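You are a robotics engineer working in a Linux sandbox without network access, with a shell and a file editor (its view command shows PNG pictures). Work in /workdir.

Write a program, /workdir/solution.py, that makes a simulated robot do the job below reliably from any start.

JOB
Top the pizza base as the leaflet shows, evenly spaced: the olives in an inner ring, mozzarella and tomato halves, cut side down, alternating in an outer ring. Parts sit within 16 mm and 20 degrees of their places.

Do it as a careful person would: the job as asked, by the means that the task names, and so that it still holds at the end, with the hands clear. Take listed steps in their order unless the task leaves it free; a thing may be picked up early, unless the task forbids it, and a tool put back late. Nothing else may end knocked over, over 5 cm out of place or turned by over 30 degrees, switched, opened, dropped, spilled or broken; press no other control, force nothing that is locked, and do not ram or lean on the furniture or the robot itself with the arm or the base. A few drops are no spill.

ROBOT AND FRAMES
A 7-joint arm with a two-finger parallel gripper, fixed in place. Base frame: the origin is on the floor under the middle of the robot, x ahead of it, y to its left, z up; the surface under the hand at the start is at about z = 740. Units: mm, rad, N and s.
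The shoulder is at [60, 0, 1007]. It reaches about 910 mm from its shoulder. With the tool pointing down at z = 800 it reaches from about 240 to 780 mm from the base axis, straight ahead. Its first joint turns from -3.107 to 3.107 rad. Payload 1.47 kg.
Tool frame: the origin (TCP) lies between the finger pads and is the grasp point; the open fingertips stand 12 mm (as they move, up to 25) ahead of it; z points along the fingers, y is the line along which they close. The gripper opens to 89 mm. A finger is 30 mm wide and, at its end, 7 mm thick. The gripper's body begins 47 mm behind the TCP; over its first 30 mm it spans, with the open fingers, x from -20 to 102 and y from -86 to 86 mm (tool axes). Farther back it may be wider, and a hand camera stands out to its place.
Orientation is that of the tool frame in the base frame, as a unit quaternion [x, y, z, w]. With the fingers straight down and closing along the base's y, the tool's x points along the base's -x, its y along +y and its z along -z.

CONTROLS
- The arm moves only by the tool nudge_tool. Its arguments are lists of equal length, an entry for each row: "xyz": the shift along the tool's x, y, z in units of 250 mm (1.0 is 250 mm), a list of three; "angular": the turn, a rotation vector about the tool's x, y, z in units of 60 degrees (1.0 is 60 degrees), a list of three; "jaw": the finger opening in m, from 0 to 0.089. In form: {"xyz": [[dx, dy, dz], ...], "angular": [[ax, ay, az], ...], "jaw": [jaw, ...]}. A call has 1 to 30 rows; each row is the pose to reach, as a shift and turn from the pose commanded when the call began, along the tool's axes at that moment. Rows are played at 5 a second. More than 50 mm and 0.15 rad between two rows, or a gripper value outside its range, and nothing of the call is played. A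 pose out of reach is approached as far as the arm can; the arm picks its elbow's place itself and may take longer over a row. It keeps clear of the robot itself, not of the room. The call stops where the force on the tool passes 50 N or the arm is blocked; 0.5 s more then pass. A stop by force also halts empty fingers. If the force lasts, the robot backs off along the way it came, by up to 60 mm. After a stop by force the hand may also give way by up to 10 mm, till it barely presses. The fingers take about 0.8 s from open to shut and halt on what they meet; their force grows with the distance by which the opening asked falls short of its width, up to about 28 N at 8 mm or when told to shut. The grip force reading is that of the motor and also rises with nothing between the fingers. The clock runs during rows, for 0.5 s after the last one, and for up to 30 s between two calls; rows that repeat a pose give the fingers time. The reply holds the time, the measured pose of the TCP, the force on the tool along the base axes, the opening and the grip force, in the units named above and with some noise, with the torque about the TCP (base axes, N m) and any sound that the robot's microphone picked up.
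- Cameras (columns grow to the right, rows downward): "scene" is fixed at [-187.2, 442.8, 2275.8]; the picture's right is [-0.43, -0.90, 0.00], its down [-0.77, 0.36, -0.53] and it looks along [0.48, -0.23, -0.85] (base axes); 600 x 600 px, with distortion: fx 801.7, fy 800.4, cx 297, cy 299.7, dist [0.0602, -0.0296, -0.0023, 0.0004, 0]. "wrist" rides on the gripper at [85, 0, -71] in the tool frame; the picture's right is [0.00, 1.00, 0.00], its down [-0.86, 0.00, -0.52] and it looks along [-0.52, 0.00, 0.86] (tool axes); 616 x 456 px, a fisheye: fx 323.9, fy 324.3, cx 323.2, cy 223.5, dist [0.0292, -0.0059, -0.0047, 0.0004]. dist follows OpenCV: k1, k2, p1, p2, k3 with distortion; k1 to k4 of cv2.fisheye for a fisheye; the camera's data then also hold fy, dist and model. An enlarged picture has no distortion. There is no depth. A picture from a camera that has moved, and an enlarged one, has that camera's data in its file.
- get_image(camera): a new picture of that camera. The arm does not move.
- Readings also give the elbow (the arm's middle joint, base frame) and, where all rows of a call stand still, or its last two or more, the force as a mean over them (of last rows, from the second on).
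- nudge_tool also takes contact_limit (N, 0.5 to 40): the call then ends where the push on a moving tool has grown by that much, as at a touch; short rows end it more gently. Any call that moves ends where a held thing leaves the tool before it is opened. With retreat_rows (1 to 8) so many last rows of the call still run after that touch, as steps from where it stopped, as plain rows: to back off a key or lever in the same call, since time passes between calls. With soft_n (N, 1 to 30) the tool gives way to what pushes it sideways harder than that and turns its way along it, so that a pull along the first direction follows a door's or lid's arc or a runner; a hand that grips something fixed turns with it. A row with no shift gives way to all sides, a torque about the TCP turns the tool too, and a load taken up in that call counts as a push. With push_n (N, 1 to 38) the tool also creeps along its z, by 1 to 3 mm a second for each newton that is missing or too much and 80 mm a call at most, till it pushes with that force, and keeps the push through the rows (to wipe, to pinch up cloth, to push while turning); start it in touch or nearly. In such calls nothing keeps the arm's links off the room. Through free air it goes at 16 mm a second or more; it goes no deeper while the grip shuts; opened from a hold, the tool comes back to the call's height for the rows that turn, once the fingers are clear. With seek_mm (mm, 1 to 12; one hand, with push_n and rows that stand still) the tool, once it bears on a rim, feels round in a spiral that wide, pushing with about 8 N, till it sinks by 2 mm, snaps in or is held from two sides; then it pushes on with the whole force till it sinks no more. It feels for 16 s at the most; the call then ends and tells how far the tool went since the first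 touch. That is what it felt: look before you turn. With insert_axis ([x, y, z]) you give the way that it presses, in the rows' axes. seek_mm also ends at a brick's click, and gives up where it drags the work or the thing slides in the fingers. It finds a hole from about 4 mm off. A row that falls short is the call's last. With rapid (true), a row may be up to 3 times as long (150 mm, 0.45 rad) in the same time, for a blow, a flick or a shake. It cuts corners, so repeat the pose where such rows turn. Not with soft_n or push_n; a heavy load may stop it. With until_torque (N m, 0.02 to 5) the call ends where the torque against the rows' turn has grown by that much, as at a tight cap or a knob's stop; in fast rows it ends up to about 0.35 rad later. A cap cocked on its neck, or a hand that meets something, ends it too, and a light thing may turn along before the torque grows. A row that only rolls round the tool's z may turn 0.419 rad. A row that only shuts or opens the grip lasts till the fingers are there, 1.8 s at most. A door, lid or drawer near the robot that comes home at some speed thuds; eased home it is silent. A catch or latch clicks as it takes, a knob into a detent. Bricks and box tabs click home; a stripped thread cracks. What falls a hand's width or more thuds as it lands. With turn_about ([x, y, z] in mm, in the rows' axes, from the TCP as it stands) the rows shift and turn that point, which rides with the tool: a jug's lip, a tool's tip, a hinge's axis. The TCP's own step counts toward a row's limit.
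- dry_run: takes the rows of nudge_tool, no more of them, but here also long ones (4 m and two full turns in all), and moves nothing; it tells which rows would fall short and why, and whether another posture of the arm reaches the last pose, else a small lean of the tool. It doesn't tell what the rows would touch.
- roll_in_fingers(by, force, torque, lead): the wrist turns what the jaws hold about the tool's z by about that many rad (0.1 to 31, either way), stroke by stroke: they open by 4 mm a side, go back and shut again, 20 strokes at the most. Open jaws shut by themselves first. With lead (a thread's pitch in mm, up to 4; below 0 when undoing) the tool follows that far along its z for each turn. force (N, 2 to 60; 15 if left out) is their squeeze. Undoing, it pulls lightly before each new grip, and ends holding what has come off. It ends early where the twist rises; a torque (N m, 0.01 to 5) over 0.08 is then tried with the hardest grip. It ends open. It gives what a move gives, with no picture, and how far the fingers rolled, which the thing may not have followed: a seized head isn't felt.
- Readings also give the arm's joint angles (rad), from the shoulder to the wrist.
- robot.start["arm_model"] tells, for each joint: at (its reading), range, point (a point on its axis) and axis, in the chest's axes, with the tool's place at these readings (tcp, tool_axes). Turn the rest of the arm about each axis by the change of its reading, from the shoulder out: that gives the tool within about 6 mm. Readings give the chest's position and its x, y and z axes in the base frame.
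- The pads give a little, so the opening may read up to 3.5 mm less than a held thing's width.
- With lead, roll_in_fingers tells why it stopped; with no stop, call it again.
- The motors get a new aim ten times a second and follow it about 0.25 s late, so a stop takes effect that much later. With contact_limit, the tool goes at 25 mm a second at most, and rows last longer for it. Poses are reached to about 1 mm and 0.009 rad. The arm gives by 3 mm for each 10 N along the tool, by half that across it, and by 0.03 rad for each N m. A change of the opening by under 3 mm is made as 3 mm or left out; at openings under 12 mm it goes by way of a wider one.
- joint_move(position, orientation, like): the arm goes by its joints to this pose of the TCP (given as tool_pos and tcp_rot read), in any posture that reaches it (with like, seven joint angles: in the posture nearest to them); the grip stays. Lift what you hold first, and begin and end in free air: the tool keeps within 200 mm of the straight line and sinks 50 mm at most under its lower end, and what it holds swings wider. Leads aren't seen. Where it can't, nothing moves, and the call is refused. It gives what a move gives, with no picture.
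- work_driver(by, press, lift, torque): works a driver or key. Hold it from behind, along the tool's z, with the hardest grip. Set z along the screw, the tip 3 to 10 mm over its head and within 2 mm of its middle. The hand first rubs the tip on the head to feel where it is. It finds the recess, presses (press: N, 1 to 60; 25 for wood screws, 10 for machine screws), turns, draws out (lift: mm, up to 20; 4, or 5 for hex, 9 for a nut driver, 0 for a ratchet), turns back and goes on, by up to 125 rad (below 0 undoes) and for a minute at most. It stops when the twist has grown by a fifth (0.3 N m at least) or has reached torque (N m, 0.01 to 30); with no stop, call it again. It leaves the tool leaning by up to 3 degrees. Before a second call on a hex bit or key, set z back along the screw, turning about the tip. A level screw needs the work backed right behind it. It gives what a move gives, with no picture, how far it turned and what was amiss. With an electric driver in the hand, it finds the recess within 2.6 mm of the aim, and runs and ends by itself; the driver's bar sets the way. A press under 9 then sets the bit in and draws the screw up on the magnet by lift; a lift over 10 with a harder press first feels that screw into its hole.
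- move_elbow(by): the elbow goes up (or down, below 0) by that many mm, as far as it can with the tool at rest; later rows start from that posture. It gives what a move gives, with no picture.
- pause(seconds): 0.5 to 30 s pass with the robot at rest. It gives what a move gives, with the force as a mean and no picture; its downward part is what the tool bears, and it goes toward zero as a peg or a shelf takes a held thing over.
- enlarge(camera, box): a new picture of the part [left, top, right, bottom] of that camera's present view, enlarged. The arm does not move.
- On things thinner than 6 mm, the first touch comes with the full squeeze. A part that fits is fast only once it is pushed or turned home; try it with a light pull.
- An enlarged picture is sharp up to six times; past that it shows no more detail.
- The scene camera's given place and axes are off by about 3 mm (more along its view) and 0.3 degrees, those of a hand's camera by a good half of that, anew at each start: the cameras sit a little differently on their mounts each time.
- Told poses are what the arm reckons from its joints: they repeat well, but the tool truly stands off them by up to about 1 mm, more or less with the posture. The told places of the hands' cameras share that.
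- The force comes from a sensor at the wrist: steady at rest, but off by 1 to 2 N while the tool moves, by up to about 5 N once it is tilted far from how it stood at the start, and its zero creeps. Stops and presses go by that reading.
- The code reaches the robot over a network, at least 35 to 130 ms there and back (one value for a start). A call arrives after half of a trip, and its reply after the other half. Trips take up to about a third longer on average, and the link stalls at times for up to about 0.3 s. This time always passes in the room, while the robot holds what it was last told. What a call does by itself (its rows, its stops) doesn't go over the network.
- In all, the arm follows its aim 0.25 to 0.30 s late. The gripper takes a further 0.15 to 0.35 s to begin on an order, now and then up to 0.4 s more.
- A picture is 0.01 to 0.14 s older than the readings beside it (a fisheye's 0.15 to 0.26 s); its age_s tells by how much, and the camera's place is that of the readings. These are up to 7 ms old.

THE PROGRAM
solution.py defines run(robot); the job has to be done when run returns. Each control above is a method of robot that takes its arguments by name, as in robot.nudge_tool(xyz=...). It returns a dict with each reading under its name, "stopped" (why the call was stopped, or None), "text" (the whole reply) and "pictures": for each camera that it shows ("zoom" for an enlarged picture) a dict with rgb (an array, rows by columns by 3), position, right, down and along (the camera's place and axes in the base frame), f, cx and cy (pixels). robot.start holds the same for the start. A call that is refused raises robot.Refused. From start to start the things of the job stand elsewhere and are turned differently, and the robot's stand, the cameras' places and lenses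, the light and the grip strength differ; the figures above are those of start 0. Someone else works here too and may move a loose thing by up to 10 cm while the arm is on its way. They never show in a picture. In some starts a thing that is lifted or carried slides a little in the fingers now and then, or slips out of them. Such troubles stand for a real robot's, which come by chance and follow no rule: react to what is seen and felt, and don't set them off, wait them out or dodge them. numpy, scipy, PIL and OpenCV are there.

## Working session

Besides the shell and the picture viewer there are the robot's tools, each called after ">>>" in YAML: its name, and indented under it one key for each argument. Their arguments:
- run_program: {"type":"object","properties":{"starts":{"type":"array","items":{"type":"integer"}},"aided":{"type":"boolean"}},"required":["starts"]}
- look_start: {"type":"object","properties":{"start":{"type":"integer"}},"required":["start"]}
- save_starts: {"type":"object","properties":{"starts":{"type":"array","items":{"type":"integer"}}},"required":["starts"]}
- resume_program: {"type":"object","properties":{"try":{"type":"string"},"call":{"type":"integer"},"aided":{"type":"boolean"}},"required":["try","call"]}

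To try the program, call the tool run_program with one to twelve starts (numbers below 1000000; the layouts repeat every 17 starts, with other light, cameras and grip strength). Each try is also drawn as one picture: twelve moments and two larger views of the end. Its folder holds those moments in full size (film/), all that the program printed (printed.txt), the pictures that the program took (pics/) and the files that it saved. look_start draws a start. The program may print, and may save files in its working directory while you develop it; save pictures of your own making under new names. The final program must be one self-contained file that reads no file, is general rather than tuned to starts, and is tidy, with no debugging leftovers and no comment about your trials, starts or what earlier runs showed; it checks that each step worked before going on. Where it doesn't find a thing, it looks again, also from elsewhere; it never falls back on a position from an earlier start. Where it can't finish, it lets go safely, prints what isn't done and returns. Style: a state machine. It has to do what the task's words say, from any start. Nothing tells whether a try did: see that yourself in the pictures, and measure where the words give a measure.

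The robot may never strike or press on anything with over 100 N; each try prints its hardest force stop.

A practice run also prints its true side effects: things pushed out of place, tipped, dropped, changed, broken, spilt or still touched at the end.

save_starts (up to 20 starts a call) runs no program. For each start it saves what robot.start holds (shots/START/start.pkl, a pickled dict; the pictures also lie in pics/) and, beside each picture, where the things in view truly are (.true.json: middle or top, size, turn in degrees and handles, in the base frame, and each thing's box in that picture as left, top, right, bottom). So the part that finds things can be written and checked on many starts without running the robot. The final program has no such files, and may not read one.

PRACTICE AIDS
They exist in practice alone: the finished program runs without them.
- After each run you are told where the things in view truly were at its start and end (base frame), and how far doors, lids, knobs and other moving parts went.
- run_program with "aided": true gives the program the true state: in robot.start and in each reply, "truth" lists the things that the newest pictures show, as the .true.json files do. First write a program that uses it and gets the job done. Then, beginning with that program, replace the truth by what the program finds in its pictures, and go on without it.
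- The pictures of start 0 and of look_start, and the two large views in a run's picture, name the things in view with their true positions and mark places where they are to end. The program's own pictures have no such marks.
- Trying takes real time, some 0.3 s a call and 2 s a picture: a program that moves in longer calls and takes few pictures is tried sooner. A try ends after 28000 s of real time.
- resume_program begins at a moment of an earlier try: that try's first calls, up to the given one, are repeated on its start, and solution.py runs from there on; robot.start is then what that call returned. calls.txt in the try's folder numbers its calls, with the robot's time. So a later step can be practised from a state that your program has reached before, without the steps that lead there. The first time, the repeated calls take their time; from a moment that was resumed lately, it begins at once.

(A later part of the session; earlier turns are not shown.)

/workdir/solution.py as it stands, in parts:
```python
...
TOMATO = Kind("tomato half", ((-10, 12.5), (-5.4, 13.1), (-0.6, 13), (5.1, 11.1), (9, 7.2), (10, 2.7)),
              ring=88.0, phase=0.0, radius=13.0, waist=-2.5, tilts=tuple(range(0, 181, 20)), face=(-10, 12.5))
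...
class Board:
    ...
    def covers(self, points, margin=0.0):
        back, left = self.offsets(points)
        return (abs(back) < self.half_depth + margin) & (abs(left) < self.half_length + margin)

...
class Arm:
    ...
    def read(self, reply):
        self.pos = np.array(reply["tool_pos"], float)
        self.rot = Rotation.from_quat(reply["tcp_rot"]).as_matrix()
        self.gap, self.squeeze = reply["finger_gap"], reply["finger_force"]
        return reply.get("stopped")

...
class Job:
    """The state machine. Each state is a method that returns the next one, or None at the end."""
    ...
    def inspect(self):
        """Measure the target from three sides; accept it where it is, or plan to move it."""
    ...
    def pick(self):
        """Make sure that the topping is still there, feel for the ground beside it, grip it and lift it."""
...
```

```bash
cd /workdir; cut -c1-110 runs/012_start2/printed.txt | head -60; head -c 600 runs/012_start2/printed.txt
```

```text
dict_keys(['stopped', 'text', 'every row is in reach', 'truth', 'pictures'])
short 2.4 from 21.5 to 16.6  1.2:18.5/3.5 2.5:18.5/3.7 3.7:18.5/3.4 4.9:18.5/3.6 6.1:18.5/4.2 7.3:18.5/3.3 8.5
short 2.4 from 22.0 to 16.6  1.3:18.5/3.1 2.5:18.5/2.2 3.7:18.5/2.7 4.9:18.5/3.0 6.1:18.5/3.1 7.3:18.5/2.9 8.5
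short 2.8 from 21.2 to 16.2  1.0:18.5/3.9 2.2:18.5/4.1 3.4:18.5/4.4 4.6:18.5/3.8 5.9:18.5/4.2 7.1:18.5/4.3 8.3
short 2.0 from 22.0 to 17.0  1.0:18.5/3.2 2.3:18.5/2.9 3.5:18.5/3.0 4.7:18.5/2.8 5.9:18.5/3.2 7.1:18.5/2.5 8.3
short 2.4 from 21.2 to 16.6  1.3:18.5/3.5 2.5:18.5/4.4 3.7:18.5/4.6 4.9:18.5/4.2 6.1:18.5/4.1 7.3:18.5/4.1 8.5
short 1.6 from 22.0 to 17.4  1.2:18.5/2.9 2.4:18.5/2.8 3.6:18.5/2.9 4.8:18.5/2.5 6.0:18.5/3.2 7.2:18.5/2.8 8.4
short 1.6 from 21.2 to 17.4  1.3:18.5/2.3 2.5:18.5/2.8 3.7:18.5/2.7 5.0:18.5/2.6 6.1:18.5/2.5 7.4:18.5/3.1 8.6
short 1.2 from 21.2 to 17.8  1.4:18.8/0.9 2.6:18.8/0.6 3.8:18.8/0.9 5.0:18.8/1.0 6.2:18.8/0.9 7.4:18.8/1.0 8.6
short 1.2 from 21.5 to 17.8  1.4:18.5/2.6 2.6:18.5/2.1 3.8:18.5/2.0 5.0:18.5/1.8 6.2:18.5/1.6 7.4:18.5/2.0 8.6
short 1.2 from 21.2 to 17.8  1.4:18.5/2.0 2.6:18.5/2.0 3.8:18.5/2.2 5.0:18.5/1.9 6.2:18.5/1.7 7.4:18.5/2.2 8.6
short 1.2 from 21.2 to 17.8  1.4:18.5/2.4 2.6:18.5/2.0 3.8:18.5/2.7 5.0:18.5/2.5 6.2:18.5/2.5 7.4:18.5/2.1 8.6
short 1.2 from 21.2 to 17.8  1.4:18.5/2.3 2.6:18.5/2.2 3.8:18.5/2.5 5.0:18.5/2.6 6.2:18.5/2.1 7.4:18.5/2.8 8.6
short 1.2 from 21.2 to 17.8  1.3:18.5/2.2 2.5:18.5/2.4 3.7:18.5/2.4 4.9:18.5/2.2 6.1:18.5/2.4 7.3:18.5/2.3 8.5
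short 1.2 from 21.2 to 17.8  1.4:18.5/2.1 2.6:18.5/2.3 3.8:18.5/2.5 5.0:18.5/2.8 6.2:18.5/2.3 7.4:18.5/2.1 8.6
short 1.2 from 21.2 to 17.8  1.3:18.5/2.5 2.5:18.5/1.8 3.7:18.5/2.2 4.9:18.5/2.5 6.1:18.5/2.2 7.3:18.5/2.6 8.5
short 2.4 from 21.2 to 16.6  1.2:18.5/3.6 2.4:18.5/3.8 3.6:18.5/4.1 5.1:18.5/4.0 6.3:18.5/4.3 7.5:18.5/4.2 8.7
time_s: 315.8
tool_pos: [634.5, -407.5, 785.4]
tcp_rot: [-0.532, 0.847, -0.002, -0.001]
ft_force: [0.1, -0.1, -0.1]
mean force: [-0.04, -0.1, -0.13]
wrist_torque: [0.0, 0.01, -0.01]
finger_gap: 18.5
finger_force: 3.6
joint angles: [-0.389, 1.136, -0.497, 0.888, 0.478, 1.208, 1.225]
elbow: [314.1, -131.1, 1087.9]
joints allow a turn about the tool's z of: [1.92, -4.538]
chest position: [-0.1, 0.1, 1006.9]
chest axes: [[1.0, 0.0, 0.0], [0.0, 1.0, 0.0], [0.0, 0.0, 1.0]]
dict_keys(['stopped', 'text', 'every row is in reach', 'truth', 'pictures'])
short 2.4 from 20.8 to 16.6  1.0:18.5/3.2 2.2:18.5/3.1 3.4:18.5/2.8 4.6:18.5/2.9 5.8:18.5/2.6 7.0:18.5/2.3 8.2
short 2.4 from 21.2 to 16.6  1.2:18.5/4.1 2.5:18.5/3.9 3.6:18.5/4.4 4.9:18.5/4.3 6.1:18.5/4.1 7.3:18.5/4.4 8.5
short 2.8 from 20.8 to 16.2  1.3:18.0/4.6 2.5:18.0/4.0 3.7:18.0/4.6 4.9:18.0/4.9 6.1:18.0/5.0 7.3:18.0/5.2 8.5
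short 2.0 from 20.8 to 17.0  1.3:18.5/2.6 2.5:18.5/3.0 3.7:18.5/2.7 5.0:18.5/2.5 6.2:18.5/3.1 7.4:18.5/2.7 8.6
short 2.4 from 21.2 to 16.6  1.3:18.5/4.1 2.5:18.5/4.4 3.7:18.5/4.4 4.9:18.5/4.0 6.1:18.5/4.3 7.3:18.5/3.9 8.5
short 1.6 from 20.8 to 17.4  1.3:18.5/2.9 2.5:18.5/2.7 3.7:18.5/2.9 4.9:18.5/2.7 6.1:18.5/2.3 7.3:18.5/3.0 8.5
short 1.6 from 21.2 to 17.4  1.4:18.5/2.3 2.6:18.5/1.7 3.8:18.5/2.5 5.0:18.5/3.0 6.2:18.5/2.2 7.4:18.5/2.3 8.6
short 1.2 from 21.2 to 17.8  1.4:18.5/3.1 2.6:18.5/2.7 3.8:18.5/1.9 5.0:18.5/2.3 6.2:18.5/2.8 7.4:18.5/2.4 8.6
short 1.2 from 21.2 to 17.8  1.3:18.5/1.8 2.5:18.5/2.3 3.8:18.5/2.3 5.0:18.5/2.5 6.2:18.5/1.8 7.4:18.5/2.2 8.6
short 1.2 from 21.2 to 17.8  1.4:18.5/2.2 2.6:18.5/1.9 3.8:18.5/2.2 5.0:18.5/2.0 6.2:18.5/2.4 7.4:18.5/2.5 8.6
short 1.2 from 21.2 to 17.8  1.4:18.5/1.9 2.6:18.5/2.3 3.8:18.5/2.8 5.0:18.5/2.6 6.2:18.5/2.1 7.4:18.5/2.0 8.6
short 1.2 from 21.2 to 17.8  1.4:18.5/2.5 2.6:18.5/2.3 3.8:18.5/3.0 5.0:18.5/2.3 6.2:18.5/2.2 7.4:18.5/2.4 8.6
short 1.2 from 21.2 to 17.8  1.4:18.5/2.8 2.6:18.5/2.3 3.8:18.5/2.4 5.0:18.5/2.1 6.2:18.5/2.4 7.4:18.5/2.4 8.6
short 1.2 from 21.2 to 17.8  1.3:18.5/1.8 2.5:18.5/1.9 3.7:18.5/2.5 4.9:18.5/2.2 6.1:18.5/2.2 7.3:18.5/2.2 8.5
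short 1.2 from 21.2 to 17.8  1.4:18.5/1.7 2.6:18.5/1.9 3.8:18.5/2.9 5.0:18.5/1.9 6.2:18.5/3.0 7.4:18.5/2.5 8.6
short 2.4 from 21.2 to 16.6  1.2:18.5/3.5 2.4:18.5/3.9 3.6:18.5/3.7 4.8:18.5/4.4 6.0:18.5/4.5 7.2:18.5/4.0 8.4
time_s: 647.1
tool_pos: [638.6, -348.9, 785.9]
tcp_rot: [1.0, -0.023, 0.0, 0.002]
ft_force: [-0.4, -0.5, 0.0]
mean force: [-0.49, -0.27, -0.04]
wrist_torque: [0.06, -0.06, 0.01]
finger_gap: 18.5
finger_force: 3.5
joint angles: [-0.464, 0.93, -0.124, 1.182, 0.112, 1.035, -0.55]
elbow: [294.9, -124.9, 1140.8]
joints allow a turn about the tool's z of: [3.84, -2.793]
chest position: [-0.1, 0.1, 1006.9]
chest axes: [[1.0, 0.0, 0.0], [0.0, 1.0, 0.0], [0.0, 0.0, 1.0]]
dict_keys(['stopped', 'text', 'every row is in reach', 'truth', 'pictures'])
short 2.4 from 21.5 to 16.6  1.2:18.5/3.5 2.5:18.5/3.7 3.7:18.5/3.4 4.9:18.5/3.6 6.1:18.5/4.2 7.3:18.5/3.3 8.5:18.5/3.5 9.7:18.5/3.4 10.9:18.5/3.9 12.1:18.5/3.4 13.3:18.5/3.5 14.5:18.5/3.5 15.7:18.5/3.6
short 2.4 from 22.0 to 16.6  1.3:18.5/3.1 2.5:18.5/2.2 3.7:18.5/2.7 4.9:18.5/3.0 6.1:18.5/3.1 7.3:18.5/2.9 8.5:18.5/2.4 9.7:18.5/2.5 10.9:18.5/2.6 12.1:18.5/2.5 13.3:18.5/3.2 14.5:18.5/3.0 15.7:18.5/2.9
short 2.8 from 21.2 to 16.2  1.0:18.5/3.9 2.2:18.5/4.1 3.4:18.5/4.4 4.6:18.5/3.8 5.9:18.5/4.2 7.1:18.5/4.3 8.3:18.5/3
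```

```bash
cd /workdir; cat > my/exp_jaw.py <<'E'


def run(robot):
    job = Job(robot); arm = job.arm
    rng = np.random.default_rng(1)
    def jaw(op, rows):
        arm.jaw = op
        r = robot.nudge_tool(xyz=[[0,0,0]]*rows, angular=[[0,0,0]]*rows, jaw=[op/1000]*rows)
        arm.read(r)
        return r
    def grip(width):
        kind = job.target.kind.name[0]
        jaw(width + 2.5, 1); r = jaw(width - 2.3, 1)
        w = r['finger_gap'] + r['finger_force'] / 12
        print('OBJ', kind, round(width, 1), 'gap', r['finger_gap'], 'sq', r['finger_force'], 'w %.1f' % w)
        for n in range(45):
            rows = int(rng.choice([1, 3])); short = rng.uniform(0.6, 2.6); pre = rng.uniform(2.0, 6.0)
            a = jaw(max(w + pre, arm.jaw + 3.2), 1); cmd = arm.jaw
            b = jaw(w - short, rows)
            odd = b['stopped'] or b['finger_force'] > 8.5 or b['finger_gap'] > w + 1.2 or b['finger_gap'] < w - short - 0.6
            print('T', kind, 'rows', rows, 'short %.1f pre %.1f (%.1f) step %.1f gap %+.1f sq %.1f dt %.1f' % (short, cmd - w, a['finger_gap'] - w, a['finger_gap'] - arm.jaw, b['finger_gap'] - w, b['finger_force'], b['time_s'] - a['time_s']), 'ODD' if odd else '', (b['stopped'] or '')[:40])
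            if odd:
                for k in range(3):
                    r = robot.pause(seconds=0.5); print('     then', round(r['finger_gap'] - w, 1), r['finger_force'])
                break
        return False
    arm.grip = grip
    state = job.begin
    while state != job.choose: state = state()
    todo = sorted([p for p in job.loose if p.score > 0.5 and job.board.covers(p.pos, -30)], key=lambda p: rng.random())
    job.step = TOMATO
    for part in todo[:10]:
        job.target = part
        if job.inspect() == job.pick: job.pick()
E
cat src/*.py my/exp_jaw.py > solution.py; python3 -c "import solution"
```

```text
(no output)
```

>>> run_program:
  starts: [1,3]
  aided: true

```text
start 1: the program ran to its end; ended at 516 s after 338 calls; force stops 0; side effects: none; picture: runs/013_start1/film.png
truly, at the start (base frame, mm): pizza base middle [605.0, -20.0, 764.0], turned -90.0 degrees; black olive middle [577.0, -239.0, 767.0], turned -90.0 degrees; black olive middle [573.0, -298.0, 767.0], turned -23.0 degrees; black olive middle [577.0, -359.0, 767.0], turned 44.0 degrees; black olive middle [633.0, -241.0, 767.0], turned 111.0 degrees; black olive middle [637.0, -302.0, 767.0], turned 178.0 degrees; black olive middle [634.0, -359.0, 767.0], turned -115.0 degrees; mozzarella ball middle [655.0, 320.0, 769.0], turned -90.0 degrees; mozzarella ball middle [651.0, 262.0, 769.0], turned -23.0 degrees; mozzarella ball middle [655.0, 201.0, 769.0], turned 44.0 degrees; mozzarella ball middle [711.0, 319.0, 769.0], turned 111.0 degrees; mozzarella ball middle [715.0, 258.0, 769.0], turned 178.0 degrees; mozzarella ball middle [711.0, 201.0, 769.0], turned -115.0 degrees; cherry tomato half middle [411.0, 262.0, 751.0], turned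 -87.0 degrees; cherry tomato half middle [493.0, 298.0, 768.0], turned -11.0 degrees; cherry tomato half middle [499.0, 201.0, 768.0], turned 44.0 degrees
truly, at the end (base frame, mm): pizza base middle [605.0, -20.0, 764.0], turned -90.0 degrees; black olive middle [579.0, -239.0, 767.0], turned -90.0 degrees; black olive middle [573.0, -298.0, 767.0], turned -23.0 degrees; black olive middle [584.0, -329.0, 767.0], turned 42.0 degrees; black olive middle [635.0, -241.0, 767.0], turned 111.0 degrees; black olive middle [637.0, -302.0, 767.0], turned 178.0 degrees; black olive middle [635.0, -360.0, 767.0], turned -115.0 degrees; mozzarella ball middle [655.0, 320.0, 769.0], turned -90.0 degrees; mozzarella ball middle [651.0, 262.0, 769.0], turned -23.0 degrees; mozzarella ball middle [654.0, 202.0, 769.0], turned 43.0 degrees; mozzarella ball middle [711.0, 320.0, 769.0], turned 110.0 degrees; mozzarella ball middle [715.0, 258.0, 769.0], turned 178.0 degrees; mozzarella ball middle [711.0, 201.0, 769.0], turned -115.0 degrees; cherry tomato half middle [411.0, 262.0, 751.0], turned -87.0 degrees; cherry tomato half middle [493.0, 298.0, 768.0], turned -11.0 degrees; cherry tomato half middle [499.0, 201.0, 768.0], turned 44.0 degrees
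hort 1.0 pre 3.1 (3.2) step 4.2 gap -1.0 sq 16.3 dt 1.3 ODD 
     then -1.0 0.1
     then -1.0 0.1
     then -1.0 0.0
olive: the fingers closed on nothing
OBJ t 26.2 gap 25.4 sq 2.7 w 25.6
T t rows 1 short 1.2 pre 3.3 (3.6) step 4.8 gap -0.2 sq 2.9 dt 1.3  
T t rows 3 short 2.5 pre 5.1 (4.8) step 7.3 gap -0.2 sq 4.2 dt 1.7  
T t rows 3 short 2.2 pre 5.0 (5.2) step 7.4 gap -0.2 sq 4.2 dt 1.7  
T t rows 3 short 2.4 pre 4.8 (5.2) step 7.6 gap -0.2 sq 3.9 dt 1.6  
T t rows 3 short 1.6 pre 2.3 (2.1) step 3.7 gap -0.2 sq 3.5 dt 1.3  
T t rows 1 short 1.0 pre 2.5 (2.5) step 3.5 gap +0.1 sq 2.6 dt 1.5  
T t rows 1 short 1.6 pre 5.1 (4.8) step 6.4 gap +0.1 sq 2.3 dt 1.1  
T t rows 3 short 2.1 pre 4.1 (3.6) step 5.7 gap -0.2 sq 3.3 dt 1.5  
T t rows 1 short 0.9 pre 5.9 (5.6) step 6.5 gap -0.6 sq 9.5 dt 1.1 ODD 
     then -0.6 0.1
     then -0.6 0.0
     then -0.6 0.5
tomato half: the fingers closed on nothing
OBJ o 18.9 gap 18.3 sq 2.7 w 18.5
T o rows 1 short 1.2 pre 5.4 (5.7) step 6.9 gap -0.2 sq 2.4 dt 1.3  
T o rows 1 short 0.8 pre 4.9 (4.5) step 5.3 gap +0.2 sq 0.1 dt 1.1  
T o rows 3 short 1.4 pre 2.9 (2.9) step 4.3 gap +2.9 sq 1.9 dt 2.6 ODD stopped in row 3: the held thing left th
     then -0.6 2.3
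     then -0.6 1.8
     then -0.6 2.5
olive: the fingers closed on nothing
OBJ t 26.3 gap 25.7 sq 3.8 w 26.0
T t rows 1 short 2.3 pre 3.6 (3.6) step 5.9 gap -0.3 sq 4.5 dt 1.3  
T t rows 3 short 1.9 pre 4.8 (4.4) step 6.2 gap +0.1 sq 3.3 dt 1.6  
T t rows 3 short 1.6 pre 3.2 (3.6) step 5.2 gap +0.1 sq 2.5 dt 1.7  
T t rows 1 short 2.5 pre 2.8 (2.9) step 5.4 gap -0.3 sq 3.5 dt 1.1  
T t rows 1 short 2.6 pre 5.0 (4.4) step 7.0 gap -0.3 sq 4.4 dt 1.0  
T t rows 3 short 1.9 pre 3.5 (3.2) step 5.1 gap +0.1 sq 2.4 dt 1.7  
T t rows 1 short 1.4 pre 4.0 (3.6) step 4.9 gap +0.1 sq 2.1 dt 1.3  
T t rows 1 short 1.6 pre 5.9 (6.0) step 7.6 gap -0.3 sq 3.3 dt 2.0  
T t rows 1 short 1.2 pre 5.0 (4.4) step 5.6 gap +0.1 sq 3.0 dt 1.3  
T t rows 3 short 1.0 pre 5.6 (5.6) step 6.6 gap +0.1 sq 1.9 dt 1.7  
T t rows 1 short 0.6 pre 3.2 (2.9) step 3.5 gap +0.1 sq 2.9 dt 1.5  
T t rows 1 short 1.1 pre 5.4 (6.0) step 7.1 gap +0.1 sq 1.9 dt 1.1  
T t rows 3 short 1.8 pre 5.2 (4.8) step 6.6 gap -0.3 sq 3.3 dt 1.5  
T t rows 3 short 1.3 pre 5.0 (5.6) step 6.9 gap +0.1 sq 2.6 dt 1.6  
T t rows 3 short 0.7 pre 3.8 (3.6) step 4.2 gap +9.1 sq 0.7 dt 2.0 ODD stopped in row 3: the held thing left th
     then 0.1 0.9
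     then 0.1 0.9
     then 0.1 1.0
tomato half: the fingers closed on nothing

start 3: the program ran to its end; ended at 411 s after 277 calls; force stops 0; side effects: topping tomato4 broken; topping tomato5 broken; picture: runs/013_start3/film.png
truly, at the start (base frame, mm): pizza base middle [655.0, -120.0, 764.0], turned -90.0 degrees; black olive middle [627.0, -339.0, 767.0], turned -90.0 degrees; black olive middle [623.0, -398.0, 767.0], turned -23.0 degrees; black olive middle [627.0, -459.0, 767.0], turned 44.0 degrees; black olive middle [683.0, -341.0, 767.0], turned 111.0 degrees; black olive middle [687.0, -402.0, 767.0], turned 178.0 degrees; black olive middle [684.0, -459.0, 767.0], turned -115.0 degrees; mozzarella ball middle [705.0, 220.0, 769.0], turned -90.0 degrees; mozzarella ball middle [701.0, 162.0, 769.0], turned -23.0 degrees; mozzarella ball middle [705.0, 101.0, 769.0], turned 44.0 degrees; mozzarella ball middle [761.0, 219.0, 769.0], turned 111.0 degrees; mozzarella ball middle [765.0, 158.0, 769.0], turned 178.0 degrees; mozzarella ball middle [761.0, 101.0, 769.0], turned -115.0 degrees; cherry tomato half middle [549.0, 220.0, 768.0], turned -90.0 degrees; cherry tomato half middle [473.0, 166.0, 750.0], turned 122.0 degrees; cherry tomato half middle [478.0, 114.0, 750.0], turned 64.0 degrees
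truly, at the end (base frame, mm): pizza base middle [655.0, -120.0, 764.0], turned -90.0 degrees; black olive middle [627.0, -339.0, 767.0], turned -91.0 degrees; black olive middle [624.0, -396.0, 767.0], turned -24.0 degrees; black olive middle [627.0, -459.0, 767.0], turned 44.0 degrees; black olive middle [683.0, -341.0, 767.0], turned 111.0 degrees; black olive middle [687.0, -400.0, 767.0], turned 180.0 degrees; black olive middle [684.0, -459.0, 767.0], turned -115.0 degrees; mozzarella ball middle [704.0, 221.0, 769.0], turned -90.0 degrees; mozzarella ball middle [701.0, 162.0, 769.0], turned -23.0 degrees; mozzarella ball middle [705.0, 102.0, 769.0], turned 44.0 degrees; mozzarella ball middle [761.0, 219.0, 769.0], turned 111.0 degrees; mozzarella ball middle [765.0, 158.0, 769.0], turned 178.0 degrees; mozzarella ball middle [762.0, 101.0, 769.0], turned -115.0 degrees; cherry tomato half middle [549.0, 219.0, 768.0], turned -90.0 degrees; cherry tomato half middle [473.0, 166.0, 750.0], turned 122.0 degrees; cherry tomato half middle [478.0, 114.0, 750.0], turned 64.0 degrees
p -0.4 sq 3.7 dt 1.3  
T m rows 3 short 1.5 pre 3.1 (3.1) step 4.6 gap -0.1 sq 3.0 dt 1.6  
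T m rows 3 short 1.9 pre 4.9 (5.0) step 6.9 gap -0.4 sq 4.8 dt 1.4  
T m rows 1 short 2.3 pre 3.1 (2.8) step 5.1 gap +1.2 sq 1.5 dt 2.3 ODD stopped in row 1: the held thing left th
     then -1.4 2.7
     then -1.4 2.4
     then -1.4 2.9
mozzarella ball: the fingers closed on nothing
OBJ o 18.9 gap 17.9 sq 4.2 w 18.2
T o rows 1 short 1.9 pre 5.2 (5.4) step 7.3 gap -0.4 sq 6.3 dt 1.4  
T o rows 1 short 2.5 pre 2.6 (2.2) step 4.8 gap -0.4 sq 7.1 dt 1.1  
T o rows 1 short 2.4 pre 3.7 (4.1) step 6.5 gap -0.4 sq 7.8 dt 1.2  
T o rows 1 short 1.8 pre 2.1 (2.2) step 4.0 gap -0.4 sq 4.2 dt 1.3  
T o rows 1 short 2.4 pre 5.3 (5.8) step 8.2 gap -0.4 sq 7.1 dt 1.2  
T o rows 3 short 2.4 pre 4.6 (4.1) step 6.5 gap -0.4 sq 7.8 dt 1.6  
T o rows 1 short 2.1 pre 2.8 (2.9) step 5.0 gap -0.4 sq 6.0 dt 2.1  
T o rows 1 short 2.3 pre 2.3 (2.2) step 4.5 gap -0.4 sq 5.6 dt 1.0  
T o rows 3 short 0.9 pre 3.5 (3.6) step 4.5 gap +8.6 sq 0.1 dt 2.2 ODD stopped in row 3: the held thing left th
     then -0.6 0.1
     then -0.6 0.0
     then -0.6 0.1
olive: the fingers closed on nothing
OBJ t 26.2 gap 25.9 sq 6.5 w 26.4
T t rows 3 short 1.2 pre 4.8 (5.0) step 6.2 gap +8.2 sq 0.0 dt 2.2 ODD stopped in row 3: the held thing left th
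     then -1.4 0.0
     then -1.4 0.0
     then -1.4 0.0
tomato half: the fingers closed on nothing
OBJ m 29.6 gap 28.5 sq 2.3 w 28.7
T m rows 3 short 1.4 pre 2.0 (2.0) step 3.4 gap -0.2 sq 2.6 dt 1.2  
T m rows 1 short 1.1 pre 3.7 (3.3) step 4.4 gap +1.7 sq 0.7 dt 1.9 ODD stopped in row 1: the held thing left th
     then -0.5 0.5
     then -0.5 0.5
     then -0.5 0.2
mozzarella ball: the fingers closed on nothing
OBJ o 19.0 gap 17.9 sq 3.7 w 18.2
T o rows 3 short 1.9 pre 3.5 (3.9) step 5.8 gap -0.3 sq 4.7 dt 1.4  
T o rows 1 short 2.1 pre 4.6 (4.5) step 6.5 gap -0.3 sq 5.6 dt 1.0  
T o rows 1 short 2.3 pre 4.5 (4.5) step 6.8 gap -0.3 sq 7.4 dt 1.3  
T o rows 1 short 2.2 pre 3.4 (2.9) step 5.1 gap -0.3 sq 7.8 dt 1.4  
T o rows 3 short 1.0 pre 6.0 (6.1) step 7.1 gap +7.7 sq 0.1 dt 2.4 ODD stopped in row 3: the held thing left th
     then -0.6 0.2
     then -0.6 0.5
     then -0.6 0.3
olive: the fingers closed on nothing
OBJ m 29.2 gap 28.5 sq 3.8 w 28.8
T m rows 3 short 1.1 pre 3.0 (3.2) step 4.3 gap +9.0 sq 0.1 dt 2.0 ODD stopped in row 3: the held thing left th
     then -0.6 0.6
     then -0.6 1.1
     then -0.6 1.4
mozzarella ball: the fingers closed on nothing
```

```bash
cd /workdir; cat runs/013_start*/printed.txt | grep -c "^T"; cat runs/013_start*/printed.txt | grep -B1 -A3 "ODD\|OBJ" | cut -c1-140
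```

```text
110
OBJ m 29.2 gap 28.9 sq 2.9 w 29.1
T m rows 3 short 1.4 pre 2.8 (3.3) step 4.7 gap -0.2 sq 2.5 dt 1.7  
T m rows 1 short 1.1 pre 5.0 (5.2) step 6.3 gap +4.4 sq 1.7 dt 1.9 ODD stopped in row 1: the held thing left th
     then -0.2 2.3
     then -0.2 1.7
     then -0.2 2.2
--
olive: the fingers met something
OBJ m 27.9 gap 28.1 sq 4.2 w 28.5
T m rows 1 short 1.6 pre 5.9 (5.8) step 7.4 gap +0.0 sq 3.1 dt 1.3  
T m rows 1 short 2.5 pre 4.9 (4.3) step 6.9 gap -0.4 sq 3.9 dt 1.3  
T m rows 1 short 1.2 pre 2.6 (2.3) step 3.5 gap -0.4 sq 1.0 dt 1.5  
--
T m rows 1 short 1.7 pre 3.8 (3.5) step 5.2 gap +0.0 sq 2.1 dt 1.1  
T m rows 1 short 0.7 pre 4.6 (4.6) step 5.4 gap -0.8 sq 14.2 dt 1.1 ODD 
     then 0.4 2.6
     then 0.0 2.0
     then 0.0 2.4
mozzarella ball: the fingers closed on nothing
OBJ o 19.0 gap 17.9 sq 4.7 w 18.3
T o rows 3 short 1.8 pre 3.0 (2.4) step 4.2 gap +0.0 sq 2.6 dt 1.4  
T o rows 3 short 2.3 pre 4.0 (3.5) step 5.8 gap -0.4 sq 4.1 dt 1.7  
T o rows 3 short 2.1 pre 2.6 (2.4) step 4.5 gap -0.4 sq 4.4 dt 1.8  
--
T o rows 1 short 2.3 pre 2.3 (2.4) step 4.7 gap -0.4 sq 4.2 dt 1.1  
T o rows 3 short 0.9 pre 3.5 (3.1) step 4.0 gap +9.0 sq 0.1 dt 2.1 ODD stopped in row 3: the held thing left th
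     then -0.7 1.0
     then -0.7 0.5
     then -0.7 0.7
olive: the fingers closed on nothing
OBJ m 29.4 gap 28.5 sq 3.2 w 28.8
T m rows 3 short 1.2 pre 4.8 (5.1) step 6.4 gap -0.3 sq 1.8 dt 1.5  
T m rows 3 short 1.4 pre 2.0 (2.0) step 3.4 gap -0.7 sq 1.8 dt 1.3  
T m rows 1 short 1.1 pre 3.7 (4.0) step 5.2 gap -0.3 sq 0.8 dt 1.3  
T m rows 3 short 1.9 pre 3.5 (3.6) step 5.5 gap -0.3 sq 1.8 dt 2.2 ODD stopped in row 3: the held thing left th
     then 5.1 1.1
     then -0.7 2.3
     then -0.7 2.1
mozzarella ball: the fingers closed on nothing
OBJ m 29.5 gap 28.1 sq 0.6 w 28.2
T m rows 1 short 2.1 pre 4.6 (4.6) step 6.7 gap -0.9 sq 3.2 dt 1.2  
T m rows 1 short 2.3 pre 4.5 (4.9) step 7.3 gap -0.5 sq 2.6 dt 1.3  
T m rows 1 short 2.2 pre 3.4 (3.0) step 5.3 gap -0.5 sq 2.2 dt 1.3  
--
T m rows 1 short 2.0 pre 2.5 (2.6) step 4.6 gap -0.9 sq 3.4 dt 1.3  
T m rows 1 short 1.4 pre 4.7 (4.9) step 6.4 gap +6.1 sq 1.4 dt 2.1 ODD stopped in row 1: the held thing left th
     then -0.5 1.4
     then -0.5 1.0
     then -0.5 0.7
mozzarella ball: the fingers closed on nothing
OBJ o 18.9 gap 18.3 sq 3.8 w 18.6
T o rows 1 short 1.5 pre 4.3 (4.0) step 5.5 gap -0.3 sq 2.2 dt 1.3  
T o rows 1 short 2.1 pre 3.5 (3.2) step 5.2 gap -0.7 sq 3.5 dt 1.3  
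T o rows 3 short 1.5 pre 3.5 (3.2) step 4.7 gap -0.3 sq 2.7 dt 1.5  
T o rows 1 short 1.0 pre 3.1 (3.2) step 4.2 gap -1.0 sq 16.3 dt 1.3 ODD 
     then -1.0 0.1
     then -1.0 0.1
     then -1.0 0.0
olive: the fingers closed on nothing
OBJ t 26.2 gap 25.4 sq 2.7 w 25.6
T t rows 1 short 1.2 pre 3.3 (3.6) step 4.8 gap -0.2 sq 2.9 dt 1.3  
T t rows 3 short 2.5 pre 5.1 (4.8) step 7.3 gap -0.2 sq 4.2 dt 1.7  
T t rows 3 short 2.2 pre 5.0 (5.2) step 7.4 gap -0.2 sq 4.2 dt 1.7  
--
T t rows 3 short 2.1 pre 4.1 (3.6) step 5.7 gap -0.2 sq 3.3 dt 1.5  
T t rows 1 short 0.9 pre 5.9 (5.6) step 6.5 gap -0.6 sq 9.5 dt 1.1 ODD 
     then -0.6 0.1
     then -0.6 0.0
     then -0.6 0.5
tomato half: the fingers closed on nothing
OBJ o 18.9 gap 18.3 sq 2.7 w 18.5
T o rows 1 short 1.2 pre 5.4 (5.7) step 6.9 gap -0.2 sq 2.4 dt 1.3  
T o rows 1 short 0.8 pre 4.9 (4.5) step 5.3 gap +0.2 sq 0.1 dt 1.1  
T o rows 3 short 1.4 pre 2.9 (2.9) step 4.3 gap +2.9 sq 1.9 dt 2.6 ODD stopped in row 3: the held thing left th
     then -0.6 2.3
     then -0.6 1.8
     then -0.6 2.5
olive: the fingers closed on nothing
OBJ t 26.3 gap 25.7 sq 3.8 w 26.0
T t rows 1 short 2.3 pre 3.6 (3.6) step 5.9 gap -0.3 sq 4.5 dt 1.3  
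T t rows 3 short 1.9 pre 4.8 (4.4) step 6.2 gap +0.1 sq 3.3 dt 1.6  
T t rows 3 short 1.6 pre 3.2 (3.6) step 5.2 gap +0.1 sq 2.5 dt 1.7  
--
T t rows 3 short 1.3 pre 5.0 (5.6) step 6.9 gap +0.1 sq 2.6 dt 1.6  
T t rows 3 short 0.7 pre 3.8 (3.6) step 4.2 gap +9.1 sq 0.7 dt 2.0 ODD stopped in row 3: the held thing left th
     then 0.1 0.9
     then 0.1 0.9
     then 0.1 1.0
tomato half: the fingers closed on nothing
OBJ o 19.0 gap 17.9 sq 5.9 w 18.4
T o rows 3 short 1.4 pre 2.8 (3.4) step 4.8 gap -0.5 sq 3.7 dt 1.5  
T o rows 1 short 1.1 pre 5.0 (4.3) step 5.4 gap -0.2 sq 3.1 dt 1.2  
T o rows 1 short 1.6 pre 5.9 (5.6) step 7.2 gap -0.5 sq 5.8 dt 1.2  
T o rows 1 short 2.5 pre 4.9 (5.3) step 7.8 gap -0.5 sq 7.2 dt 1.3  
T o rows 1 short 1.2 pre 2.6 (2.1) step 3.3 gap -0.8 sq 15.6 dt 1.4 ODD 
     then 3.7 2.1
     then -1.8 0.1
     then -1.8 0.0
olive: the fingers closed on nothing
OBJ t 26.2 gap 25.6 sq 7.8 w 26.2
T t rows 3 short 2.5 pre 4.1 (3.9) step 6.4 gap -0.4 sq 6.3 dt 2.1  
T t rows 1 short 1.8 pre 5.1 (5.1) step 7.0 gap -0.6 sq 10.7 dt 1.2 ODD 
     then -0.4 5.0
     then -0.4 5.6
     then -0.4 5.4
tomato half: the fingers closed on nothing
OBJ m 29.2 gap 28.5 sq 4.5 w 28.9
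T m rows 1 short 1.8 pre 5.7 (6.0) step 7.9 gap -0.4 sq 3.5 dt 1.2  
T m rows 1 short 1.7 pre 3.8 (3.7) step 5.4 gap -0.4 sq 3.0 dt 1.2  
T m rows 1 short 0.7 pre 4.6 (4.4) step 5.1 gap -1.4 sq 15.6 dt 1.0 ODD 
     then -0.4 0.3
     then -0.4 0.6
     then -0.4 0.4
mozzarella ball: the fingers closed on nothing
OBJ t 26.4 gap 25.9 sq 6.3 w 26.4
T t rows 3 short 1.8 pre 3.0 (2.7) step 4.5 gap -0.2 sq 4.1 dt 1.6  
T t rows 3 short 2.3 pre 4.0 (4.3) step 6.6 gap -0.5 sq 4.8 dt 1.6  
T t rows 3 short 2.1 pre 2.6 (2.1) step 4.2 gap -0.5 sq 3.7 dt 2.4  
T t rows 3 short 2.2 pre 4.7 (5.0) step 7.2 gap +2.7 sq 2.0 dt 2.2 ODD stopped in row 3: the held thing left th
     then 0.8 0.0
     then -2.4 0.5
     then -2.4 0.6
tomato half: the fingers closed on nothing
OBJ m 29.2 gap 28.5 sq 4.8 w 28.9
T m rows 3 short 1.0 pre 5.2 (4.7) step 5.7 gap -0.1 sq 2.0 dt 1.4  
T m rows 3 short 1.0 pre 2.3 (2.8) step 3.8 gap -0.1 sq 2.7 dt 1.2  
T m rows 1 short 2.3 pre 5.5 (5.7) step 8.0 gap -0.4 sq 3.7 dt 1.3  
--
T m rows 3 short 1.9 pre 4.9 (5.0) step 6.9 gap -0.4 sq 4.8 dt 1.4  
T m rows 1 short 2.3 pre 3.1 (2.8) step 5.1 gap +1.2 sq 1.5 dt 2.3 ODD stopped in row 1: the held thing left th
     then -1.4 2.7
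     then -1.4 2.4
     then -1.4 2.9
mozzarella ball: the fingers closed on nothing
OBJ o 18.9 gap 17.9 sq 4.2 w 18.2
T o rows 1 short 1.9 pre 5.2 (5.4) step 7.3 gap -0.4 sq 6.3 dt 1.4  
T o rows 1 short 2.5 pre 2.6 (2.2) step 4.8 gap -0.4 sq 7.1 dt 1.1  
T o rows 1 short 2.4 pre 3.7 (4.1) step 6.5 gap -0.4 sq 7.8 dt 1.2  
--
T o rows 1 short 2.3 pre 2.3 (2.2) step 4.5 gap -0.4 sq 5.6 dt 1.0  
T o rows 3 short 0.9 pre 3.5 (3.6) step 4.5 gap +8.6 sq 0.1 dt 2.2 ODD stopped in row 3: the held thing left th
     then -0.6 0.1
     then -0.6 0.0
     then -0.6 0.1
olive: the fingers closed on nothing
OBJ t 26.2 gap 25.9 sq 6.5 w 26.4
T t rows 3 short 1.2 pre 4.8 (5.0) step 6.2 gap +8.2 sq 0.0 dt 2.2 ODD stopped in row 3: the held thing left th
     then -1.4 0.0
     then -1.4 0.0
     then -1.4 0.0
tomato half: the fingers closed on nothing
OBJ m 29.6 gap 28.5 sq 2.3 w 28.7
T m rows 3 short 1.4 pre 2.0 (2.0) step 3.4 gap -0.2 sq 2.6 dt 1.2  
T m rows 1 short 1.1 pre 3.7 (3.3) step 4.4 gap +1.7 sq 0.7 dt 1.9 ODD stopped in row 1: the held thing left th
     then -0.5 0.5
     then -0.5 0.5
     then -0.5 0.2
mozzarella ball: the fingers closed on nothing
OBJ o 19.0 gap 17.9 sq 3.7 w 18.2
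T o rows 3 short 1.9 pre 3.5 (3.9) step 5.8 gap -0.3 sq 4.7 dt 1.4  
T o rows 1 short 2.1 pre 4.6 (4.5) step 6.5 gap -0.3 sq 5.6 dt 1.0  
T o rows 1 short 2.3 pre 4.5 (4.5) step 6.8 gap -0.3 sq 7.4 dt 1.3  
T o rows 1 short 2.2 pre 3.4 (2.9) step 5.1 gap -0.3 sq 7.8 dt 1.4  
T o rows 3 short 1.0 pre 6.0 (6.1) step 7.1 gap +7.7 sq 0.1 dt 2.4 ODD stopped in row 3: the held thing left th
     then -0.6 0.2
     then -0.6 0.5
     then -0.6 0.3
olive: the fingers closed on nothing
OBJ m 29.2 gap 28.5 sq 3.8 w 28.8
T m rows 3 short 1.1 pre 3.0 (3.2) step 4.3 gap +9.0 sq 0.1 dt 2.0 ODD stopped in row 3: the held thing left th
     then -0.6 0.6
     then -0.6 1.1
     then -0.6 1.4
```

```bash
cd /workdir; cat > my/exp_jaw.py <<'E'


def run(robot):
    job = Job(robot); arm = job.arm
    rng = np.random.default_rng(2)
    def jaw(op, rows=1, dz=0.0):
        arm.jaw = op
        r = robot.nudge_tool(xyz=[[0,0,dz/250]]*rows, angular=[[0,0,0]]*rows, jaw=[op/1000]*rows)
        arm.read(r)
        return r
    def grip(width):
        kind = job.target.kind.name[0]
        jaw(width + 2.5, 1); r = jaw(width - 2.8, 1)
        w = r['finger_gap'] + r['finger_force'] / 12
        print('OBJ', kind, round(width, 1), 'gap', r['finger_gap'], 'sq', r['finger_force'], 'w %.1f' % w)
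        for n in range(5):
            short = 0.9 if n else 2.5; dz = -1.2 if n % 2 == 0 or True else 0
            a = jaw(w + 4, 1, -dz if n else 0)
            b = jaw(w - short, 1, dz)
            trace = [b]
            while trace[-1]['time_s'] - a['time_s'] < 2.6:
                trace.append(robot.get_image(camera='wrist'))
            print('T', kind, 'short %.1f dz %.1f' % (short, dz), (b['stopped'] or '')[:40], ' '.join('%.1f:%+.1f/%.0f' % (r['time_s'] - a['time_s'], r['finger_gap'] - w, r['finger_force']) for r in trace))
            if max(r['finger_force'] for r in trace) > 11:
                jaw(w + 4); r = jaw(w - 3.3); w = r['finger_gap'] + r['finger_force'] / 12; print('   new w %.1f' % w)
        return False
    arm.grip = grip
    state = job.begin
    while state != job.choose: state = state()
    todo = sorted([p for p in job.loose if p.score > 0.5 and job.board.covers(p.pos, -30) and p.kind is not TOMATO], key=lambda p: rng.random())
    job.step = TOMATO
    for part in todo[:3]:
        job.target = part
        if job.inspect() == job.pick: job.pick()
E
cat src/*.py my/exp_jaw.py > solution.py; python3 -c "import solution"
```

```text
(no output)
```

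>>> run_program:
  starts: [3]

```text
start 3: the program crashed; ended at 47 s after 28 calls; force stops 0; side effects: topping cheese0 is still touched; picture: runs/014_start3/film.png
truly, at the start (base frame, mm): pizza base middle [655.0, -120.0, 764.0], turned -90.0 degrees; black olive middle [627.0, -339.0, 767.0], turned -90.0 degrees; black olive middle [623.0, -398.0, 767.0], turned -23.0 degrees; black olive middle [627.0, -459.0, 767.0], turned 44.0 degrees; black olive middle [683.0, -341.0, 767.0], turned 111.0 degrees; black olive middle [687.0, -402.0, 767.0], turned 178.0 degrees; black olive middle [684.0, -459.0, 767.0], turned -115.0 degrees; mozzarella ball middle [705.0, 220.0, 769.0], turned -90.0 degrees; mozzarella ball middle [701.0, 162.0, 769.0], turned -23.0 degrees; mozzarella ball middle [705.0, 101.0, 769.0], turned 44.0 degrees; mozzarella ball middle [761.0, 219.0, 769.0], turned 111.0 degrees; mozzarella ball middle [765.0, 158.0, 769.0], turned 178.0 degrees; mozzarella ball middle [761.0, 101.0, 769.0], turned -115.0 degrees; cherry tomato half middle [549.0, 220.0, 768.0], turned -90.0 degrees; cherry tomato half middle [473.0, 166.0, 750.0], turned 122.0 degrees; cherry tomato half middle [478.0, 114.0, 750.0], turned 64.0 degrees
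truly, at the end (base frame, mm): pizza base middle [655.0, -120.0, 764.0], turned -90.0 degrees; black olive middle [627.0, -339.0, 767.0], turned -90.0 degrees; black olive middle [623.0, -398.0, 767.0], turned -23.0 degrees; black olive middle [627.0, -459.0, 767.0], turned 44.0 degrees; black olive middle [683.0, -341.0, 767.0], turned 111.0 degrees; black olive middle [687.0, -402.0, 767.0], turned 178.0 degrees; black olive middle [684.0, -459.0, 767.0], turned -115.0 degrees; mozzarella ball middle [704.0, 221.0, 769.0], turned -90.0 degrees; mozzarella ball middle [701.0, 162.0, 769.0], turned -23.0 degrees; mozzarella ball middle [705.0, 101.0, 769.0], turned 44.0 degrees; mozzarella ball middle [761.0, 219.0, 769.0], turned 111.0 degrees; mozzarella ball middle [765.0, 158.0, 769.0], turned 178.0 degrees; mozzarella ball middle [761.0, 101.0, 769.0], turned -115.0 degrees; cherry tomato half middle [549.0, 220.0, 768.0], turned -90.0 degrees; cherry tomato half middle [473.0, 166.0, 750.0], turned 122.0 degrees; cherry tomato half middle [478.0, 114.0, 750.0], turned 64.0 degrees
OBJ m 29.2 gap 28.5 sq 4.5 w 28.9
Traceback (most recent call last):
  File "solution.py", line 1220, in run
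    if job.inspect() == job.pick: job.pick()
                                  ~~~~~~~~^^
  File "solution.py", line 1047, in pick
    if not arm.grip(grip.width):
           ~~~~~~~~^^^^^^^^^^^^
  File "solution.py", line 1207, in grip
    while trace[-1]['time_s'] - a['time_s'] < 2.6:
          ~~~~~~~~~^^^^^^^^^^
KeyError: 'time_s'
```

```bash
cd /workdir; cat > my/exp_jaw.py <<'E'


def run(robot):
    job = Job(robot); arm = job.arm
    print(robot.get_image(camera='wrist')['text'])
    a = robot.pause(seconds=0.5); b = robot.pause(seconds=0.5); print('pause', b['time_s'] - a['time_s'])
    rng = np.random.default_rng(2)
    def jaw(op, rows=1, dz=0.0, **kw):
        arm.jaw = op
        ops = list(op) if np.ndim(op) else [op] * rows
        arm.jaw = ops[-1]; rows = len(ops)
        r = robot.nudge_tool(xyz=[[0,0,dz*(i+1)/rows/250] for i in range(rows)], angular=[[0,0,0]]*rows, jaw=[o/1000 for o in ops], **kw)
        arm.read(r)
        return r
    def grip(width):
        kind = job.target.kind.name[0]
        jaw(width + 2.5, 1); r = jaw(width - 2.8, 1)
        w = r['finger_gap'] + r['finger_force'] / 12
        print('OBJ', kind, round(width, 1), 'gap', r['finger_gap'], 'sq', r['finger_force'], 'w %.1f' % w)
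        z0 = arm.pos[2]
        for n in range(8):
            short = 0.9; v = n % 4
            a = jaw(w + 4, 1, arm.pos[2] - z0)
            if v == 0: b = jaw(w - short, 1, -1.5)
            if v == 1: b = jaw(w - short, 8, -1.5)
            if v == 2: b = jaw(np.linspace(w + 3.5, w - short, 10), 1, 0)
            if v == 3: b = jaw(w - short, 1, 0, soft_n=10)
            trace = [b]
            while trace[-1]['time_s'] - a['time_s'] < 3:
                trace.append(robot.pause(seconds=0.5))
            print('T', kind, 'V%d short %.1f' % (v, short), (b['stopped'] or '')[:50], ' '.join('%.1f:%+.1f/%.1f' % (r['time_s'] - a['time_s'], r['finger_gap'] - w, r['finger_force']) for r in trace), end=' ')
            jaw(w + 4); r = jaw(w - 3.0); w2 = r['finger_gap'] + r['finger_force'] / 12; print('   w change %.1f sq %.1f' % (w2 - w, r['finger_force'])); w = w2
        return False
    arm.grip = grip
    state = job.begin
    while state != job.choose: state = state()
    todo = sorted([p for p in job.loose if p.score > 0.5 and job.board.covers(p.pos, -30) and p.kind is not TOMATO], key=lambda p: rng.random())
    job.step = TOMATO
    for part in todo[:6]:
        job.target = part
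        if job.inspect() == job.pick: job.pick()
E
cat src/*.py my/exp_jaw.py > solution.py; python3 -c "import solution"
```

```text
(no output)
```

>>> run_program:
  starts: [3]
  aided: true

```text
start 3: the program ran to its end; ended at 523 s after 362 calls; force stops 0; side effects: none; picture: runs/015_start3/film.png
truly, at the start (base frame, mm): pizza base middle [655.0, -120.0, 764.0], turned -90.0 degrees; black olive middle [627.0, -339.0, 767.0], turned -90.0 degrees; black olive middle [623.0, -398.0, 767.0], turned -23.0 degrees; black olive middle [627.0, -459.0, 767.0], turned 44.0 degrees; black olive middle [683.0, -341.0, 767.0], turned 111.0 degrees; black olive middle [687.0, -402.0, 767.0], turned 178.0 degrees; black olive middle [684.0, -459.0, 767.0], turned -115.0 degrees; mozzarella ball middle [705.0, 220.0, 769.0], turned -90.0 degrees; mozzarella ball middle [701.0, 162.0, 769.0], turned -23.0 degrees; mozzarella ball middle [705.0, 101.0, 769.0], turned 44.0 degrees; mozzarella ball middle [761.0, 219.0, 769.0], turned 111.0 degrees; mozzarella ball middle [765.0, 158.0, 769.0], turned 178.0 degrees; mozzarella ball middle [761.0, 101.0, 769.0], turned -115.0 degrees; cherry tomato half middle [549.0, 220.0, 768.0], turned -90.0 degrees; cherry tomato half middle [473.0, 166.0, 750.0], turned 122.0 degrees; cherry tomato half middle [478.0, 114.0, 750.0], turned 64.0 degrees
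truly, at the end (base frame, mm): pizza base middle [655.0, -120.0, 764.0], turned -90.0 degrees; black olive middle [644.0, -364.0, 767.0], turned -93.0 degrees; black olive middle [624.0, -397.0, 767.0], turned -24.0 degrees; black olive middle [627.0, -459.0, 767.0], turned 44.0 degrees; black olive middle [683.0, -341.0, 767.0], turned 111.0 degrees; black olive middle [687.0, -402.0, 767.0], turned 178.0 degrees; black olive middle [684.0, -459.0, 767.0], turned -115.0 degrees; mozzarella ball middle [705.0, 221.0, 769.0], turned -91.0 degrees; mozzarella ball middle [702.0, 161.0, 769.0], turned -18.0 degrees; mozzarella ball middle [705.0, 101.0, 769.0], turned 44.0 degrees; mozzarella ball middle [763.0, 220.0, 769.0], turned 115.0 degrees; mozzarella ball middle [765.0, 158.0, 769.0], turned 178.0 degrees; mozzarella ball middle [761.0, 102.0, 769.0], turned -113.0 degrees; cherry tomato half middle [549.0, 220.0, 768.0], turned -90.0 degrees; cherry tomato half middle [473.0, 166.0, 750.0], turned 122.0 degrees; cherry tomato half middle [478.0, 114.0, 750.0], turned 64.0 degrees
m V3 short 0.9  2.1:-1.0/22.9 3.2:+0.2/3.1    w change -0.1 sq 7.7
T m V0 short 0.9  1.4:+0.4/2.6 2.5:+0.4/2.8 3.5:+0.4/2.7    w change 0.0 sq 7.8
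T m V1 short 0.9  2.6:-0.3/3.2 3.6:-0.3/3.2    w change -0.2 sq 5.7
T m V2 short 0.9  3.2:-0.5/3.8    w change -0.0 sq 8.8
T m V3 short 0.9 stopped in row 1: the held thing left the tool; th 2.3:-0.1/1.2 3.4:-0.1/0.9    w change -0.1 sq 7.7
mozzarella ball: the fingers closed on nothing
OBJ m 28.3 gap 28.2 sq 6.5 w 28.7
T m V0 short 0.9  1.4:-2.5/20.7 2.4:-0.2/0.1 3.5:-0.2/0.0    w change -1.2 sq 4.3
T m V1 short 0.9 stopped in row 8: the held thing left the tool; th 2.1:+6.3/1.3 3.1:-0.4/0.7    w change -1.0 sq 4.4
T m V2 short 0.9  3.8:-0.4/7.7    w change -0.1 sq 6.6
T m V3 short 0.9  1.2:-0.2/2.9 2.3:-0.2/2.9 3.3:-0.2/3.0    w change -0.2 sq 7.5
T m V0 short 0.9  1.4:-0.0/2.7 2.5:-0.0/2.8 3.5:-0.0/2.9    w change 0.0 sq 7.8
T m V1 short 0.9  2.4:-0.1/1.9 3.5:-0.1/1.8    w change -0.0 sq 7.2
T m V2 short 0.9  2.7:+0.7/0.0 3.7:+0.7/0.0    w change 0.0 sq 7.3
T m V3 short 0.9  1.2:-0.0/2.3 2.3:-0.0/2.6 3.4:-0.0/2.9    w change -0.0 sq 7.0
mozzarella ball: the fingers closed on nothing
OBJ o 19.0 gap 17.9 sq 5.2 w 18.3
T o V0 short 0.9  1.4:-1.7/26.2 2.4:-0.4/0.1 3.5:-0.4/0.1    w change -0.6 sq 5.0
T o V1 short 0.9  2.8:-0.1/1.8 3.8:-0.1/2.2    w change 0.2 sq 7.5
T o V2 short 0.9  2.6:+0.3/0.0 3.7:+0.3/0.1    w change -0.7 sq 7.4
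T o V3 short 0.9  2.0:-0.6/0.0 3.1:+0.1/1.7    w change 0.1 sq 8.0
T o V0 short 0.9  1.4:+0.0/2.2 2.4:+0.0/1.8 3.5:+0.0/2.1    w change -0.0 sq 7.6
T o V1 short 0.9  2.8:+0.1/2.1 3.8:+0.1/1.9    w change 0.0 sq 7.8
T o V2 short 0.9  3.2:-0.6/3.9    w change -0.2 sq 9.5
T o V3 short 0.9  1.0:+0.2/3.4 2.0:+0.2/2.6 3.1:+0.2/2.7    w change 0.0 sq 10.1
olive: the fingers closed on nothing
OBJ m 29.2 gap 28.5 sq 4.9 w 28.9
T m V0 short 0.9  1.4:-0.1/2.1 2.5:-0.1/1.6 3.5:-0.1/2.3    w change 0.0 sq 5.5
T m V1 short 0.9  2.6:-0.2/2.1 3.7:-0.2/2.5    w change -0.2 sq 7.1
T m V2 short 0.9 stopped in row 10: the held thing left the tool; t 3.4:+8.3/1.2    w change -1.2 sq 5.0
T m V3 short 0.9  1.0:-0.7/12.3 2.1:-0.4/2.3 3.1:-0.4/2.1    w change -0.9 sq 6.2
T m V0 short 0.9  1.4:+0.5/3.2 2.4:+0.5/2.5 3.5:+0.5/2.7    w change 0.2 sq 8.2
T m V1 short 0.9  2.5:+0.3/2.8 3.5:+0.3/3.0    w change -0.1 sq 6.6
T m V2 short 0.9  2.8:+0.1/4.4 3.9:+0.1/3.9    w change 0.2 sq 8.7
T m V3 short 0.9  1.0:-0.7/8.6 2.1:-0.0/1.9 3.1:-0.0/1.4    w change -0.5 sq 10.1
mozzarella ball: the fingers closed on nothing
```

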